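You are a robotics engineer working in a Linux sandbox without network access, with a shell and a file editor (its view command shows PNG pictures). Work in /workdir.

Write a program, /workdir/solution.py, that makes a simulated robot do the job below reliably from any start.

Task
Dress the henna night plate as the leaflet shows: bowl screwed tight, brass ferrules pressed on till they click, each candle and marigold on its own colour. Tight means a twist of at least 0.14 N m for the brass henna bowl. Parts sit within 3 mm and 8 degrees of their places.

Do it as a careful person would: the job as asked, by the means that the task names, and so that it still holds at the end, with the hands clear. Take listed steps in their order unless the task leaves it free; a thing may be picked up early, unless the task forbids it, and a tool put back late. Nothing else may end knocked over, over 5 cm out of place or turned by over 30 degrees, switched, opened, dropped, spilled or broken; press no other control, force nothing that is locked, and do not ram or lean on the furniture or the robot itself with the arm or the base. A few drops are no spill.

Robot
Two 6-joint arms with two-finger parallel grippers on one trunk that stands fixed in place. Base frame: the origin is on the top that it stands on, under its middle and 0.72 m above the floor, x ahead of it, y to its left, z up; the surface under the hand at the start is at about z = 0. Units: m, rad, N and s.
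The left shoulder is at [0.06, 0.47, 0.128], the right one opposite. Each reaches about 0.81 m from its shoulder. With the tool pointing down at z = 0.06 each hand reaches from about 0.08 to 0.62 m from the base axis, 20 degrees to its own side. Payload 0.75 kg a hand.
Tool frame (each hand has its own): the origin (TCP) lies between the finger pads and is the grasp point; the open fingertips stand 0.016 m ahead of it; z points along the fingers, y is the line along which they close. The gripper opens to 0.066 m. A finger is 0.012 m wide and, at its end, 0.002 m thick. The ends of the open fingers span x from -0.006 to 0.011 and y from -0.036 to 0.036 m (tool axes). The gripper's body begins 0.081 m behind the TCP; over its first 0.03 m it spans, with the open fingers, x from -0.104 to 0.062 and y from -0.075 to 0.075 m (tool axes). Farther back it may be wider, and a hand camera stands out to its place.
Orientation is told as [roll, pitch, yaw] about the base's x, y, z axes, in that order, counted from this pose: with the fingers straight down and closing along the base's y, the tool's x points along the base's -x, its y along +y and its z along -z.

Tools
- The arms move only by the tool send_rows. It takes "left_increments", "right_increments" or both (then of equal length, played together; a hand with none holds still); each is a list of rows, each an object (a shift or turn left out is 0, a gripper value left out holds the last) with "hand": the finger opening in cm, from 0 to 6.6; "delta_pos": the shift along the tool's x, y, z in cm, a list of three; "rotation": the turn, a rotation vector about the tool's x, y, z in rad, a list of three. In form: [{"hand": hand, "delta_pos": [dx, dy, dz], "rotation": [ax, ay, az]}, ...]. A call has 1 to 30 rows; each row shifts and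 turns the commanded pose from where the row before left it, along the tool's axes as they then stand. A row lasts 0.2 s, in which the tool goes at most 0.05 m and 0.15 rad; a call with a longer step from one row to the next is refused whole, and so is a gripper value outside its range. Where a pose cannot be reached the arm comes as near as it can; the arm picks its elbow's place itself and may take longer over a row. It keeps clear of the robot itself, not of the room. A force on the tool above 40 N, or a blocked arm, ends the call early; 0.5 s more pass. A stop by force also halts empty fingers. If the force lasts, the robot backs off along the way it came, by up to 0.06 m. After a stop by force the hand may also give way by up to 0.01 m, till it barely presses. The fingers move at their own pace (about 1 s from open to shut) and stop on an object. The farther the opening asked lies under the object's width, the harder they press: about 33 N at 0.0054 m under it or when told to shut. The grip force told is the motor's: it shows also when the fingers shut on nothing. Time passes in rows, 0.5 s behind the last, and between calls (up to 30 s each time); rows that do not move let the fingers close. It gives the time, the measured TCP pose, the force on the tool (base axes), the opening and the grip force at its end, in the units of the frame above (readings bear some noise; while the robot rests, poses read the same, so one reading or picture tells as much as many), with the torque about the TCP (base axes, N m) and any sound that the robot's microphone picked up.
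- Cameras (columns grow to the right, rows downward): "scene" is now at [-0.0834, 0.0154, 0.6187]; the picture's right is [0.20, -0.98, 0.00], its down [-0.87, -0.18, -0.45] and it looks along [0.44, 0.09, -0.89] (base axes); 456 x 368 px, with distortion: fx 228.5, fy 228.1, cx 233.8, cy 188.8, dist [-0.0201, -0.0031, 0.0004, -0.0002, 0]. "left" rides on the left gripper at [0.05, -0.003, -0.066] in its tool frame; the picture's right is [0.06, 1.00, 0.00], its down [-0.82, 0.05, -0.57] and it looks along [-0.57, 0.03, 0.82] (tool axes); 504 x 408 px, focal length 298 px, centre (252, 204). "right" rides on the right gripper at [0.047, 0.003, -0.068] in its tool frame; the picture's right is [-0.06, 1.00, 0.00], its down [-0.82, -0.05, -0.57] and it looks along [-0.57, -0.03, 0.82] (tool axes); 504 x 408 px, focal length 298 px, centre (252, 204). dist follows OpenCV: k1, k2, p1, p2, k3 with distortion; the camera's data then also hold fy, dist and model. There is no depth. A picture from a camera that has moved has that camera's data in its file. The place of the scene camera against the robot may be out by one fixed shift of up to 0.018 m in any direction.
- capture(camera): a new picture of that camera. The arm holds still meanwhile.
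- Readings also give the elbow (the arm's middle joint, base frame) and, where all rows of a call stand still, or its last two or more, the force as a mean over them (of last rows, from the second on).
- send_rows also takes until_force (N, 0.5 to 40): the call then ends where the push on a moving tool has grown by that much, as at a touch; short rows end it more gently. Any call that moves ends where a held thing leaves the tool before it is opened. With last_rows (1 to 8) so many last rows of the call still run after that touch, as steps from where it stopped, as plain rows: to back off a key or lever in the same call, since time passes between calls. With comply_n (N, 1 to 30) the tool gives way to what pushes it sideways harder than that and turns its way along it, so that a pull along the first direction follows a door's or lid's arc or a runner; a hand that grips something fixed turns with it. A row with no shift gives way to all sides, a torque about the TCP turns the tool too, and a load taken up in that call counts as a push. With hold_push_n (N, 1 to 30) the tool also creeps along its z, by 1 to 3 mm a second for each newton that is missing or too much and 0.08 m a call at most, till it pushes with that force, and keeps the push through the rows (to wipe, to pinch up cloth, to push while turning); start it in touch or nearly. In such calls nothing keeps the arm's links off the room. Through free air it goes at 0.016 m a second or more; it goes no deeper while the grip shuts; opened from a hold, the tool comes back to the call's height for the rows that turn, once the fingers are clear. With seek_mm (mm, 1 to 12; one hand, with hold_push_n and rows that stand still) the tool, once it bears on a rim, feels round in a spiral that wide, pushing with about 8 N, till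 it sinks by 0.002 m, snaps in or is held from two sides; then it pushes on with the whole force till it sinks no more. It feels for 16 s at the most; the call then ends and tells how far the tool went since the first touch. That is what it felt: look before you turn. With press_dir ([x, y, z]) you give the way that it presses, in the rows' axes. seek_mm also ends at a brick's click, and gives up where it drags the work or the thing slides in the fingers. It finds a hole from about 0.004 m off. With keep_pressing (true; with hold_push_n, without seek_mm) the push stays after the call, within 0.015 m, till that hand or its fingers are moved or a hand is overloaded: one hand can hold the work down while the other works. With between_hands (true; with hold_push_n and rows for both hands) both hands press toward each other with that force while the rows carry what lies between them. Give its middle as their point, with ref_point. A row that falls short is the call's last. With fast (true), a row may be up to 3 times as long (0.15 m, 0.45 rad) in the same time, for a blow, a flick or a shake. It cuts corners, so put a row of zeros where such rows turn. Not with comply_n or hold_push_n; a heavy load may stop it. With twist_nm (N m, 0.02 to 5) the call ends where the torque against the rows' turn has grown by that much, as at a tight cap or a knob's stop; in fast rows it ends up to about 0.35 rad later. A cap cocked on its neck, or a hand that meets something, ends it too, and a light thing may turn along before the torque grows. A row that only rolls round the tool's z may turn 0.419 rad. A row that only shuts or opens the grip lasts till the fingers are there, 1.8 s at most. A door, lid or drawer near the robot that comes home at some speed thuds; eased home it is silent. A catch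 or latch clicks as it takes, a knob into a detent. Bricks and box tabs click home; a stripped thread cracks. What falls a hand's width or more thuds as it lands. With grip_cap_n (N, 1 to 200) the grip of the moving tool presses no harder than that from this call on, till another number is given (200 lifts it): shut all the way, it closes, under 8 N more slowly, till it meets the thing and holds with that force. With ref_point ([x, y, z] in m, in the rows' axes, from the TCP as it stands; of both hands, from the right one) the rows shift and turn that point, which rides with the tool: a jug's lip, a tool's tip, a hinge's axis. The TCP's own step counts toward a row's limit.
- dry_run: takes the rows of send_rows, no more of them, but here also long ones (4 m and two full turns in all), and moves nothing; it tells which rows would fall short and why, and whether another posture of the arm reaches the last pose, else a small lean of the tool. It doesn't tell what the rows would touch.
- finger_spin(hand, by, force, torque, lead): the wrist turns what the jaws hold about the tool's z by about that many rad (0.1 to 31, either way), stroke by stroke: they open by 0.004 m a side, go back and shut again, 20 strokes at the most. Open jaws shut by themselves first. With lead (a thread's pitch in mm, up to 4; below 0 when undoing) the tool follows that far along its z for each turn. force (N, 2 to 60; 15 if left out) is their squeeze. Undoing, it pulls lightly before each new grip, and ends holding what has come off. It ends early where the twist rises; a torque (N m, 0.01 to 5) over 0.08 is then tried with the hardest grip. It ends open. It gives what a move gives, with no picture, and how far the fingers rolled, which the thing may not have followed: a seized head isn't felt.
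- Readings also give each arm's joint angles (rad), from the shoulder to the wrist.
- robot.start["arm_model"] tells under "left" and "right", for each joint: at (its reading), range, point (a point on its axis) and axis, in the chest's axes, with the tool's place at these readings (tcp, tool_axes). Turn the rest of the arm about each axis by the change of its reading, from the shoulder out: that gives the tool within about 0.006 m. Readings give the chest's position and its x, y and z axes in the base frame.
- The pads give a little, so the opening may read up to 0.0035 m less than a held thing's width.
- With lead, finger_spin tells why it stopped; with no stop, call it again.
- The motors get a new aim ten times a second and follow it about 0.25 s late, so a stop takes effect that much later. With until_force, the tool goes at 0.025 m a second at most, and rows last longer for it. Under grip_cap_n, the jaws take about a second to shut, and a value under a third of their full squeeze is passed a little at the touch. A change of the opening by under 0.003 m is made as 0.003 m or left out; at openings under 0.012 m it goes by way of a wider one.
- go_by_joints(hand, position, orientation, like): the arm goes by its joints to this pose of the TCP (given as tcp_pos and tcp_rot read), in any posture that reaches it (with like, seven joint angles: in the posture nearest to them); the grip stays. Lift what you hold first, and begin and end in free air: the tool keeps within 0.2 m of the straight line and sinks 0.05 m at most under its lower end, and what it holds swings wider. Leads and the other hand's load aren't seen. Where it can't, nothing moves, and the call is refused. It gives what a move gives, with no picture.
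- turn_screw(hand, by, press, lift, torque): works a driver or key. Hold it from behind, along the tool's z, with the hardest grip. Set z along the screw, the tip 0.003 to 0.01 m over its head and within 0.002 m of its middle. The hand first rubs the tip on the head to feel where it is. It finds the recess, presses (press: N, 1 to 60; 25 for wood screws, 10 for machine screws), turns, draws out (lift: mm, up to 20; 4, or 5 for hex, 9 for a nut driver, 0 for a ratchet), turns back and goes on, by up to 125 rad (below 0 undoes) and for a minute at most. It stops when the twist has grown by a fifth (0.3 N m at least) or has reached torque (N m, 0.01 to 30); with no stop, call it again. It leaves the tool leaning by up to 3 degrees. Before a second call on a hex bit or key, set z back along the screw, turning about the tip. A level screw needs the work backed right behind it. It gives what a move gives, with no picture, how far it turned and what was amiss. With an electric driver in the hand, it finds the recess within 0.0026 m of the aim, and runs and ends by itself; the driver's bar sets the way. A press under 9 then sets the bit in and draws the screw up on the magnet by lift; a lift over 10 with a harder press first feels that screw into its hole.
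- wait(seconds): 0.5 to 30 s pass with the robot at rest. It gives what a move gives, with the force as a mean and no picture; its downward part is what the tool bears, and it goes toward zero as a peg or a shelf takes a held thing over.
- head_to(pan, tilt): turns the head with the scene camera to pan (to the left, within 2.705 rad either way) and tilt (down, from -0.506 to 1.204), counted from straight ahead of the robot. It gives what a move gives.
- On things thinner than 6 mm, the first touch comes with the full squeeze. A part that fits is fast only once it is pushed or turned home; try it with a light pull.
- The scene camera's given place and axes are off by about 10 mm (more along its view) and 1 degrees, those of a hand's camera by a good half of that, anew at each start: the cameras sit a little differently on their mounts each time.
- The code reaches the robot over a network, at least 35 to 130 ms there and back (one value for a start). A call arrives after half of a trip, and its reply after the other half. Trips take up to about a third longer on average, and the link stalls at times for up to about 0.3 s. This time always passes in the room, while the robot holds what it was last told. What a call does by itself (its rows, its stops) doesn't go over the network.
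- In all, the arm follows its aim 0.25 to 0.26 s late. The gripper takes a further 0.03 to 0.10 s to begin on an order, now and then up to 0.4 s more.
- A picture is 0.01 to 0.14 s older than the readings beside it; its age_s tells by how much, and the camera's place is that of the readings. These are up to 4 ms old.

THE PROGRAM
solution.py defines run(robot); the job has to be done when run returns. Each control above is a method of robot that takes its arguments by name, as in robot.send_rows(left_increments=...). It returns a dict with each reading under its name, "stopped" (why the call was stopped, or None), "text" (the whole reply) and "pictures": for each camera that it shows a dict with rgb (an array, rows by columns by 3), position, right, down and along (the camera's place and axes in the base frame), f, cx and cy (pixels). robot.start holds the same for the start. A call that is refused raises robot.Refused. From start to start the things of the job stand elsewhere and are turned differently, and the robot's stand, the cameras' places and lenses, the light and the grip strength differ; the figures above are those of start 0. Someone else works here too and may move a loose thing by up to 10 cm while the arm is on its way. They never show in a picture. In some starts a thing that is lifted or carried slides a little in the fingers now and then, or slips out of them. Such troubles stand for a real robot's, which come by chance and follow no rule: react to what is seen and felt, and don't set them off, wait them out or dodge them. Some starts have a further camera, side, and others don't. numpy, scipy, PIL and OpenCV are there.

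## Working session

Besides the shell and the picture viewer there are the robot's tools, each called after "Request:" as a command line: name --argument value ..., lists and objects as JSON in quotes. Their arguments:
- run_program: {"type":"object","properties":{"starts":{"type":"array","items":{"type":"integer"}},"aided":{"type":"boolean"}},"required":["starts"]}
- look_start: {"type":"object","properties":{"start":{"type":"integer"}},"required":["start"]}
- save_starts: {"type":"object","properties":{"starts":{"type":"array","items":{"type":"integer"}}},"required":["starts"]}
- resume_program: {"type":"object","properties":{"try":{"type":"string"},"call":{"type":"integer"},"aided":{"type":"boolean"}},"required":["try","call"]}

Start 0 reads:
t: 0.0
left_tcp_pos: [0.3428, 0.2384, 0.208]
left_tcp_rot: [0.012, 0.012, -0.003]
left_force: [0.3, 0.0, 0.5]
left_moment: [-0.05, -0.03, -0.02]
left_opening: 0.0661
left_grasp_force: 0.0
left_joint angles: [0.686, 0.033, 0.0, 1.599, -0.002, 1.527, 0.682]
left_elbow: [0.1141, 0.426, 0.4262]
right_tcp_pos: [0.3445, -0.0745, 0.207]
right_tcp_rot: [-0.014, 0.01, 0.004]
right_force: [-0.4, -1.0, -0.3]
right_moment: [-0.01, 0.02, 0.02]
right_opening: 0.0661
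right_grasp_force: 0.0
right_joint angles: [0.948, 0.49, 0.0, 0.941, 0.002, 1.73, 0.942]
right_elbow: [0.1731, -0.3132, 0.3651]
chest position: [-0.0, 0.0, 0.1279]
chest axes: [[1.0, -0.0004, 0.0], [0.0004, 1.0, 0.0], [0.0, 0.0, 1.0]]
head pan, tilt: [0.199, 1.1]
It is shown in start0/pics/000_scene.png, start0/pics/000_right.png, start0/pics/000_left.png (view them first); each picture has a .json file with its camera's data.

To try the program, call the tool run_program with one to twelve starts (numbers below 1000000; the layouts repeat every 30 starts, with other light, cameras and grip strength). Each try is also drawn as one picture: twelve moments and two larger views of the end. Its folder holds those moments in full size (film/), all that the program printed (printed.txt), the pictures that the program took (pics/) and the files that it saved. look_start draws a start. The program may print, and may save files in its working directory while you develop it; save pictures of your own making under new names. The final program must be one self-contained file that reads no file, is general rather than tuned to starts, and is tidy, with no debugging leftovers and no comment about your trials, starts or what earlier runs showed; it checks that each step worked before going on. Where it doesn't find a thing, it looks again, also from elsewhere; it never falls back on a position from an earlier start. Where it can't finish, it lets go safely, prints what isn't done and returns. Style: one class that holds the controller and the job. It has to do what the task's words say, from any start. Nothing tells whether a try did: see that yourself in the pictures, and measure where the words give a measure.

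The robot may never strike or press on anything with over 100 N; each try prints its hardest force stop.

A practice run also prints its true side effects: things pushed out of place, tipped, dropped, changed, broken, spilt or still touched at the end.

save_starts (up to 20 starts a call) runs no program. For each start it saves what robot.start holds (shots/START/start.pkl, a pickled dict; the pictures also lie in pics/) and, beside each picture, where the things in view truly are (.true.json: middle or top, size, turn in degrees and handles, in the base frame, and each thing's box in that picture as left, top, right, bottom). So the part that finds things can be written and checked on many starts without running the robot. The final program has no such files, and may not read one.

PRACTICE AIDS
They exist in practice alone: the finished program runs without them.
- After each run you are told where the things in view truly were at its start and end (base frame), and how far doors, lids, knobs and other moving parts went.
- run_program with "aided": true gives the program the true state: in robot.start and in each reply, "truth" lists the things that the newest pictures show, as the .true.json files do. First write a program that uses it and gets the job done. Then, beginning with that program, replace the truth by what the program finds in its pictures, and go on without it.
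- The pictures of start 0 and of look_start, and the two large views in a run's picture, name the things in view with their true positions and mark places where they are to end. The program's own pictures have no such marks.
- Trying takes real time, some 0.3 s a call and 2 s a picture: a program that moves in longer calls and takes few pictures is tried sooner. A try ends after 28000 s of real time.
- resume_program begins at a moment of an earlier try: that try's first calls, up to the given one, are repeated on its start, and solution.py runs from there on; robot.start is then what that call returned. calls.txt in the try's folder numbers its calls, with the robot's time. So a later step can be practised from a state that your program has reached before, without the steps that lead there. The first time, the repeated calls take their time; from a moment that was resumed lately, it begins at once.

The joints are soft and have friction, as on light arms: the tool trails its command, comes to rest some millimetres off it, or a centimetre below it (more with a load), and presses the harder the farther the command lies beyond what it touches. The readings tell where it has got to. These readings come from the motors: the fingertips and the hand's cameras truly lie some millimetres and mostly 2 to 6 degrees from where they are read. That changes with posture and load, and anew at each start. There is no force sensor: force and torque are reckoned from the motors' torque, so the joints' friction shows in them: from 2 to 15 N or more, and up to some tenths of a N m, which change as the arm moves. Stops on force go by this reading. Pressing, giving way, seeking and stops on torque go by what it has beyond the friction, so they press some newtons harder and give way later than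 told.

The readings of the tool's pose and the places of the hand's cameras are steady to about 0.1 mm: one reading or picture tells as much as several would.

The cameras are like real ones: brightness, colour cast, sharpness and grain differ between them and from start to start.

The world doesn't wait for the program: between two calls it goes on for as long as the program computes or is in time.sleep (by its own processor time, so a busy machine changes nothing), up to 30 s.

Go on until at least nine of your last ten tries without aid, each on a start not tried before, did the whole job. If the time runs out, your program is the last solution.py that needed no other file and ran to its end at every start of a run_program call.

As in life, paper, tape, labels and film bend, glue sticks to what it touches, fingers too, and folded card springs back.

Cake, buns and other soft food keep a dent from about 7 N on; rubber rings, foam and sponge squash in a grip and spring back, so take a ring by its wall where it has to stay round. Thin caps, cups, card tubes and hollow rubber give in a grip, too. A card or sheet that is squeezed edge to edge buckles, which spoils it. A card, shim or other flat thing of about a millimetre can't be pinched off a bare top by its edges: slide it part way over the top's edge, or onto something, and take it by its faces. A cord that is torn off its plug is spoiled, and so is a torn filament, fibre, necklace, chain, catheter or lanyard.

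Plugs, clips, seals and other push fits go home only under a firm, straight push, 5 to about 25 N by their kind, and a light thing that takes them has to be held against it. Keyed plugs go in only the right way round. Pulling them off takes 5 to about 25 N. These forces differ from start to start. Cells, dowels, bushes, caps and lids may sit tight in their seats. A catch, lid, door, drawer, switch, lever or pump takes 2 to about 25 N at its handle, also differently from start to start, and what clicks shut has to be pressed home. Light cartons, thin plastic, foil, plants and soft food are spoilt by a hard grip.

```bash
cd /workdir; ls -laR . | head -50; for f in start0/pics/*.json; do echo $f; cat $f; echo; done
```

```text
.:
total 16
drwxr-xr-x  4 agent agent 4096 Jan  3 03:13 .
drwxr-xr-x 22 root  root  4096 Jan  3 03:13 ..
drwxr-xr-x  2 agent agent 4096 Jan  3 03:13 pics
drwxr-xr-x  3 agent agent 4096 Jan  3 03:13 start0

./pics:
total 8
drwxr-xr-x 2 agent agent 4096 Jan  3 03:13 .
drwxr-xr-x 4 agent agent 4096 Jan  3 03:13 ..

./start0:
total 12
drwxr-xr-x 3 agent agent 4096 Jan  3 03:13 .
drwxr-xr-x 4 agent agent 4096 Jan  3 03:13 ..
drwxr-xr-x 2 agent agent 4096 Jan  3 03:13 pics

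./start0/pics:
total 832
drwxr-xr-x 2 agent agent   4096 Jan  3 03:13 .
drwxr-xr-x 3 agent agent   4096 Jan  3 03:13 ..
-rw-r--r-- 1 agent agent    198 Jan  1  1970 000_left.json
-rw-r--r-- 1 agent agent 282070 Jan  1  1970 000_left.png
-rw-r--r-- 1 agent agent    201 Jan  1  1970 000_right.json
-rw-r--r-- 1 agent agent 253468 Jan  1  1970 000_right.png
-rw-r--r-- 1 agent agent    279 Jan  1  1970 000_scene.json
-rw-r--r-- 1 agent agent 293188 Jan  1  1970 000_scene.png
start0/pics/000_left.json
{"position": [0.2936, 0.2356, 0.2746], "right": [-0.0565, 0.9983, 0.0145], "down": [0.8237, 0.0384, 0.5656], "along": [0.5641, 0.0439, -0.8245], "f": 297.7, "cx": 252.0, "cy": 204.0, "age_s": 0.043}
start0/pics/000_right.json
{"position": [0.2981, -0.0705, 0.2765], "right": [0.0545, 0.9984, -0.0128], "down": [0.8228, -0.0377, 0.5672], "along": [0.5658, -0.0414, -0.8235], "f": 297.7, "cx": 252.0, "cy": 204.0, "age_s": 0.038}
start0/pics/000_scene.json
{"position": [-0.0834, 0.0154, 0.6187], "right": [0.1966, -0.9805, 0.0], "down": [-0.8739, -0.1752, -0.4535], "along": [0.4447, 0.0892, -0.8913], "f": 228.5, "cx": 233.8, "cy": 188.8, "fy": 228.1, "dist": [-0.0201, -0.0031, 0.0004, -0.0002, 0], "model": "radial", "age_s": 0.022}
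```

View /workdir/start0/pics/000_scene.png

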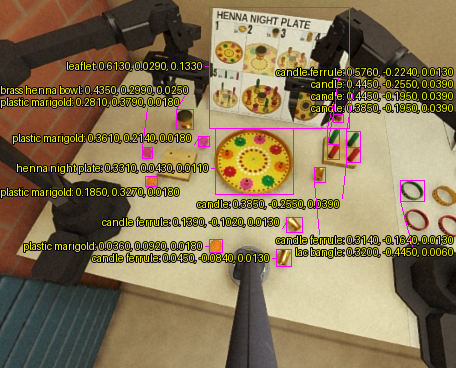

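View /workdir/start0/pics/000_right.png

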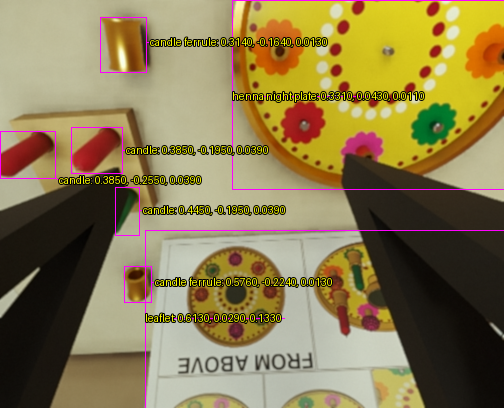

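View /workdir/start0/pics/000_left.png

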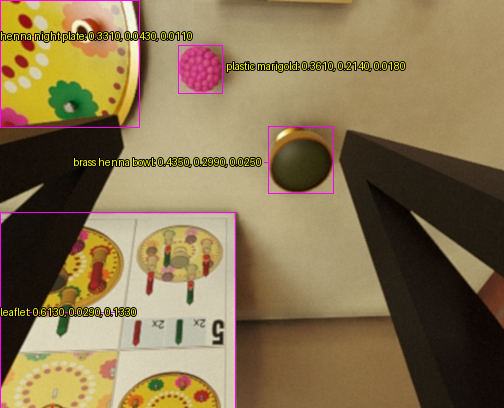

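Request:
save_starts --starts '[0,1,2,3,4,5,6,7,8,9,10,11,12,13,14,15,16,17,18,19]'

```text
shots/0: start.pkl, pics/000_scene.true.json, pics/000_right.true.json, pics/000_left.true.json
shots/1: start.pkl, pics/000_scene.true.json, pics/000_right.true.json, pics/000_left.true.json
shots/2: start.pkl, pics/000_scene.true.json, pics/000_right.true.json, pics/000_left.true.json
shots/3: start.pkl, pics/000_scene.true.json, pics/000_right.true.json, pics/000_left.true.json
shots/4: start.pkl, pics/000_scene.true.json, pics/000_right.true.json, pics/000_left.true.json
shots/5: start.pkl, pics/000_scene.true.json, pics/000_right.true.json, pics/000_left.true.json
shots/6: start.pkl, pics/000_scene.true.json, pics/000_right.true.json, pics/000_left.true.json
shots/7: start.pkl, pics/000_scene.true.json, pics/000_right.true.json, pics/000_left.true.json
shots/8: start.pkl, pics/000_scene.true.json, pics/000_right.true.json, pics/000_left.true.json, pics/000_side.true.json
shots/9: start.pkl, pics/000_scene.true.json, pics/000_right.true.json, pics/000_left.true.json
shots/10: start.pkl, pics/000_scene.true.json, pics/000_right.true.json, pics/000_left.true.json
shots/11: start.pkl, pics/000_scene.true.json, pics/000_right.true.json, pics/000_left.true.json
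shots/12: start.pkl, pics/000_scene.true.json, pics/000_right.true.json, pics/000_left.true.json
shots/13: start.pkl, pics/000_scene.true.json, pics/000_right.true.json, pics/000_left.true.json
shots/14: start.pkl, pics/000_scene.true.json, pics/000_right.true.json, pics/000_left.true.json
shots/15: start.pkl, pics/000_scene.true.json, pics/000_right.true.json, pics/000_left.true.json
shots/16: start.pkl, pics/000_scene.true.json, pics/000_right.true.json, pics/000_left.true.json
shots/17: start.pkl, pics/000_scene.true.json, pics/000_right.true.json, pics/000_left.true.json
shots/18: start.pkl, pics/000_scene.true.json, pics/000_right.true.json, pics/000_left.true.json
shots/19: start.pkl, pics/000_scene.true.json, pics/000_right.true.json, pics/000_left.true.json
```

Request:
look_start --start 1

```text
t: 0.0
left_tcp_pos: [0.3673, 0.2908, 0.257]
left_tcp_rot: [0.009, 0.012, -0.004]
left_force: [0.0, -0.1, -0.1]
left_moment: [0.01, -0.03, -0.01]
left_opening: 0.0659
left_grasp_force: 0.0
left_joint angles: [0.529, 0.002, 0.0, 1.473, 0.0, 1.682, 0.525]
left_elbow: [0.1118, 0.44, 0.4281]
right_tcp_pos: [0.3406, -0.0894, 0.2077]
right_tcp_rot: [-0.014, 0.011, 0.003]
right_force: [-0.7, 0.4, 0.4]
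right_moment: [-0.01, 0.04, 0.0]
right_opening: 0.0659
right_grasp_force: 0.0
right_joint angles: [0.935, 0.426, 0.0, 1.042, 0.0, 1.691, 0.932]
right_elbow: [0.166, -0.3271, 0.3768]
chest position: [-0.0001, 0.0001, 0.1279]
chest axes: [[1.0, -0.0004, 0.0], [0.0004, 1.0, 0.0], [0.0, 0.0, 1.0]]
head pan, tilt: [0.124, 1.045]
pictures: runs/002_start1/pics/000_scene.png, runs/002_start1/pics/000_right.png, runs/002_start1/pics/000_left.png
```

Request:
save_starts --starts '[20,21,22,23,24,25,26,27,28,29]'

```text
shots/20: start.pkl, pics/000_scene.true.json, pics/000_right.true.json, pics/000_left.true.json, pics/000_side.true.json
shots/21: start.pkl, pics/000_scene.true.json, pics/000_right.true.json, pics/000_left.true.json
shots/22: start.pkl, pics/000_scene.true.json, pics/000_right.true.json, pics/000_left.true.json
shots/23: start.pkl, pics/000_scene.true.json, pics/000_right.true.json, pics/000_left.true.json
shots/24: start.pkl, pics/000_scene.true.json, pics/000_right.true.json, pics/000_left.true.json
shots/25: start.pkl, pics/000_scene.true.json, pics/000_right.true.json, pics/000_left.true.json
shots/26: start.pkl, pics/000_scene.true.json, pics/000_right.true.json, pics/000_left.true.json
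shots/27: start.pkl, pics/000_scene.true.json, pics/000_right.true.json, pics/000_left.true.json
shots/28: start.pkl, pics/000_scene.true.json, pics/000_right.true.json, pics/000_left.true.json
shots/29: start.pkl, pics/000_scene.true.json, pics/000_right.true.json, pics/000_left.true.json
```

```bash
cd /workdir; ls shots/0 shots/0/pics; cat shots/0/pics/000_scene.true.json; echo; python3 -c "
import pickle
d=pickle.load(open('shots/0/start.pkl','rb'))
for k,v in d.items():
    if k=='pictures':
        for c,p in v.items(): print(c,{a:(b if a!='rgb' else b.shape) for a,b in p.items()})
    else: print(k,':',v)
"; nproc; free -g; python3 -c "import cv2,scipy,numpy,sys;print(cv2.__version__,scipy.__version__,numpy.__version__,sys.version)"; pip list 2>/dev/null
```

```text
shots/0:
pics
start.pkl

shots/0/pics:
000_left.json
000_left.png
000_left.true.json
000_right.json
000_right.png
000_right.true.json
000_scene.json
000_scene.png
000_scene.true.json
{"time_s": 0.0, "things": [{"name": "henna night plate", "centre": [0.331, 0.043, 0.011], "size": [0.248, 0.248, 0.021], "yaw": -94.0, "tilt": 0, "foot_top_z": [0.0, 0.021], "box": [215, 128, 293, 194]}, {"name": "candle", "centre": [0.385, -0.195, 0.039], "size": [0.018, 0.018, 0.078], "yaw": 180.0, "tilt": 0, "foot_top_z": [0.0, 0.078], "box": [327, 144, 339, 159]}, {"name": "plastic marigold", "centre": [0.036, 0.092, 0.018], "size": [0.034, 0.034, 0.036], "yaw": -154.0, "tilt": 0, "foot_top_z": [0.0, 0.036], "box": [209, 239, 222, 252]}, {"name": "candle", "centre": [0.445, -0.195, 0.039], "size": [0.018, 0.018, 0.078], "yaw": 180.0, "tilt": 0, "foot_top_z": [0.0, 0.078], "box": [327, 128, 339, 144]}, {"name": "plastic marigold", "centre": [0.361, 0.214, 0.018], "size": [0.034, 0.034, 0.036], "yaw": 175.0, "tilt": 0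, "foot_top_z": [0.0, 0.036], "box": [198, 136, 209, 146]}, {"name": "candle", "centre": [0.385, -0.255, 0.039], "size": [0.018, 0.018, 0.078], "yaw": 180.0, "tilt": 0, "foot_top_z": [0.0, 0.078], "box": [346, 147, 360, 162]}, {"name": "plastic marigold", "centre": [0.185, 0.327, 0.018], "size": [0.034, 0.034, 0.036], "yaw": 64.0, "tilt": 0, "foot_top_z": [0.0, 0.036], "box": [145, 176, 157, 186]}, {"name": "candle", "centre": [0.445, -0.255, 0.039], "size": [0.018, 0.018, 0.078], "yaw": 180.0, "tilt": 0, "foot_top_z": [0.0, 0.078], "box": [346, 131, 360, 147]}, {"name": "plastic marigold", "centre": [0.281, 0.379, 0.018], "size": [0.034, 0.034, 0.036], "yaw": 12.0, "tilt": 0, "foot_top_z": [0.0, 0.036], "box": [142, 147, 152, 158]}, {"name": "brass henna bowl", "centre": [0.435, 0.299, 0.025], "size": [0.057, 0.057, 0.049], "yaw": 15.0, "tilt": 0, "foot_top_z": [0.0, 0.049], "box": [176, 109, 193, 129]}, {"name": "candle ferrule", "centre": [0.139, -0.102, 0.013], "size": [0.027, 0.027, 0.034], "yaw": -135.0, "tilt": 91, "foot_top_z": [0.0, 0.027], "box": [286, 217, 302, 232]}, {"name": "candle ferrule", "centre": [0.576, -0.224, 0.013], "size": [0.027, 0.027, 0.034], "yaw": 172.0, "tilt": 91, "foot_top_z": [0.0, 0.027], "box": [333, 114, 343, 122]}, {"name": "candle ferrule", "centre": [0.314, -0.164, 0.013], "size": [0.027, 0.027, 0.034], "yaw": -8.0, "tilt": 91, "foot_top_z": [0.0, 0.027], "box": [314, 167, 325, 182]}, {"name": "candle ferrule", "centre": [0.045, -0.084, 0.013], "size": [0.027, 0.027, 0.034], "yaw": 168.0, "tilt": 91, "foot_top_z": [0.0, 0.027], "box": [276, 249, 291, 266]}, {"name": "leaflet", "centre": [0.613, 0.029, 0.133], "size": [0.42, 0.193, 0.265], "yaw": -91.0, "tilt": 0, "foot_top_z": [0.0, 0.265], "box": [209, 7, 349, 128]}, {"name": "lac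 bangle", "centre": [0.32, -0.445, 0.006], "size": [0.062, 0.062, 0.012], "yaw": -90.0, "tilt": 0, "foot_top_z": [0.0, 0.012], "box": [400, 180, 424, 201]}]}
stopped : None
text : t: 0.0
left_tcp_pos: [0.3428, 0.2384, 0.208]
left_tcp_rot: [0.012, 0.012, -0.003]
left_force: [0.3, 0.0, 0.5]
left_moment: [-0.05, -0.03, -0.02]
left_opening: 0.0661
left_grasp_force: 0.0
left_joint angles: [0.686, 0.033, 0.0, 1.599, -0.002, 1.527, 0.682]
left_elbow: [0.1141, 0.426, 0.4262]
right_tcp_pos: [0.3445, -0.0745, 0.207]
right_tcp_rot: [-0.014, 0.01, 0.004]
right_force: [-0.4, -1.0, -0.3]
right_moment: [-0.01, 0.02, 0.02]
right_opening: 0.0661
right_grasp_force: 0.0
right_joint angles: [0.948, 0.49, 0.0, 0.941, 0.002, 1.73, 0.942]
right_elbow: [0.1731, -0.3132, 0.3651]
chest position: [-0.0, 0.0, 0.1279]
chest axes: [[1.0, -0.0004, 0.0], [0.0004, 1.0, 0.0], [0.0, 0.0, 1.0]]
head pan, tilt: [0.199, 1.1]
t : 0.0
left_tcp_pos : [0.3428, 0.2384, 0.208]
left_tcp_rot : [0.012, 0.012, -0.003]
left_force : [0.3, 0.0, 0.5]
left_moment : [-0.05, -0.03, -0.02]
left_opening : 0.0661
left_grasp_force : 0.0
left_joint angles : [0.686, 0.033, 0.0, 1.599, -0.002, 1.527, 0.682]
left_elbow : [0.1141, 0.426, 0.4262]
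right_tcp_pos : [0.3445, -0.0745, 0.207]
right_tcp_rot : [-0.014, 0.01, 0.004]
right_force : [-0.4, -1.0, -0.3]
right_moment : [-0.01, 0.02, 0.02]
right_opening : 0.0661
right_grasp_force : 0.0
right_joint angles : [0.948, 0.49, 0.0, 0.941, 0.002, 1.73, 0.942]
right_elbow : [0.1731, -0.3132, 0.3651]
chest position : [-0.0, 0.0, 0.1279]
chest axes : [[1.0, -0.0004, 0.0], [0.0004, 1.0, 0.0], [0.0, 0.0, 1.0]]
head pan, tilt : [0.199, 1.1]
scene {'position': array([-0.0834,  0.0154,  0.6187]), 'right': array([ 0.1966, -0.9805,  0.    ]), 'down': array([-0.8739, -0.1752, -0.4535]), 'along': array([ 0.4447,  0.0892, -0.8913]), 'f': 228.5, 'cx': 233.8, 'cy': 188.8, 'fy': 228.1, 'dist': array([-0.0201, -0.0031,  0.0004, -0.0002,  0.    ]), 'model': 'radial', 'age_s': 0.022, 'rgb': (368, 456, 3)}
right {'position': array([ 0.2981, -0.0705,  0.2765]), 'right': array([ 0.0545,  0.9984, -0.0128]), 'down': array([ 0.8228, -0.0377,  0.5672]), 'along': array([ 0.5658, -0.0414, -0.8235]), 'f': 297.7, 'cx': 252.0, 'cy': 204.0, 'age_s': 0.038, 'rgb': (408, 504, 3)}
left {'position': array([0.2936, 0.2356, 0.2746]), 'right': array([-0.0565,  0.9983,  0.0145]), 'down': array([0.8237, 0.0384, 0.5656]), 'along': array([ 0.5641,  0.0439, -0.8245]), 'f': 297.7, 'cx': 252.0, 'cy': 204.0, 'age_s': 0.043, 'rgb': (408, 504, 3)}
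arm_model : {'left': {'at': [0.68644, 0.03299, 0.0, 1.59907, -0.00087, 1.52751, 0.68173], 'range': [[-3.05433, 3.05433], [-1.81514, 1.22173], [0.0, 0.0], [0.03491, 3.10669], [-3.05433, 3.05433], [-1.8326, 2.19911], [-3.05433, 3.05433]], 'point': [[0.06, 0.47, -0.048], [0.06, 0.47, 0.0], [0.06, 0.47, 0.0], [0.1137, 0.426, 0.2979], [0.2681, 0.2995, 0.2857], [0.3453, 0.2362, 0.2796], [0.3439, 0.2375, 0.1748]], 'axis': [[0.0, 0.0, -1.0], [0.6338, 0.7735, 0.0], [0.0, 0.0, 0.0], [0.6338, 0.7735, 0.0], [-0.7721, 0.6326, 0.0612], [0.6338, 0.7735, 0.0009], [0.0133, -0.0121, 0.9998]], 'slides': [False, False, False, False, False, False, False], 'tcp': [0.3427, 0.2387, 0.0798], 'tool_axes': [[-0.9999, 0.0039, 0.0126], [0.004, 0.9999, 0.012], [-0.0125, 0.0121, -0.9998]]}, 'right': {'at': [0.94702, 0.49044, 0.0, 0.93986, 0.00122, 1.72892, 0.94195], 'range': [[-3.05433, 3.05433], [-1.81514, 1.22173], [0.0, 0.0], [0.03491, 3.10669], [-3.05433, 3.05433], [-1.8326, 2.19911], [-3.05433, 3.05433]], 'point': [[0.06, -0.47, -0.048], [0.06, -0.47, 0.0], [0.06, -0.47, 0.0], [0.1732, -0.3127, 0.2366], [0.2889, -0.152, 0.2647], [0.3467, -0.0716, 0.2787], [0.3456, -0.073, 0.1739]], 'axis': [[0.0, 0.0, 1.0], [-0.8116, 0.5842, 0.0], [0.0, 0.0, 0.0], [-0.8116, 0.5842, 0.0], [0.5784, 0.8036, 0.1401], [-0.8117, 0.584, 0.0012], [-0.0113, -0.0136, -0.9998]], 'slides': [False, False, False, False, False, False, False], 'tcp': [0.3446, -0.0743, 0.079], 'tool_axes': [[-0.9999, -0.0043, 0.0106], [-0.0044, 0.9999, -0.0136], [-0.0105, -0.0136, -0.9999]]}}
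2
               total        used        free      shared  buff/cache   available
Mem:               3           0           3           0           0           3
Swap:              0           0           0
4.12.0 1.16.1 2.3.5 3.13.15 (main, Aug  5 2026, 12:25:43) [GCC 15.3.0]
```

```bash
cd /workdir; mkdir -p dev; python3 -c "
import cv2,numpy as np
for c in ['scene','right','left']:
    im=cv2.imread(f'shots/0/pics/000_{c}.png'); cv2.imwrite(f'dev/s0_{c}.png',cv2.resize(im,None,fx=3,fy=3,interpolation=cv2.INTER_CUBIC))
ims=[cv2.imread(f'shots/{i}/pics/000_scene.png') for i in range(30)]
print([i.shape for i in ims])
for k in range(3):
    rows=[np.hstack([cv2.resize(ims[k*12+r*4+c] if k*12+r*4+c<30 else ims[0]*0,(456,368)) for c in range(4)]) for r in range(3)]
    cv2.imwrite(f'dev/m{k}.png',np.vstack(rows))
"
```

```text
[(368, 456, 3), (368, 456, 3), (368, 456, 3), (368, 456, 3), (368, 456, 3), (368, 456, 3), (368, 456, 3), (368, 456, 3), (368, 456, 3), (368, 456, 3), (368, 456, 3), (368, 456, 3), (368, 456, 3), (368, 456, 3), (368, 456, 3), (368, 456, 3), (368, 456, 3), (368, 456, 3), (368, 456, 3), (368, 456, 3), (368, 456, 3), (368, 456, 3), (368, 456, 3), (368, 456, 3), (368, 456, 3), (368, 456, 3), (368, 456, 3), (368, 456, 3), (368, 456, 3), (368, 456, 3)]
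```

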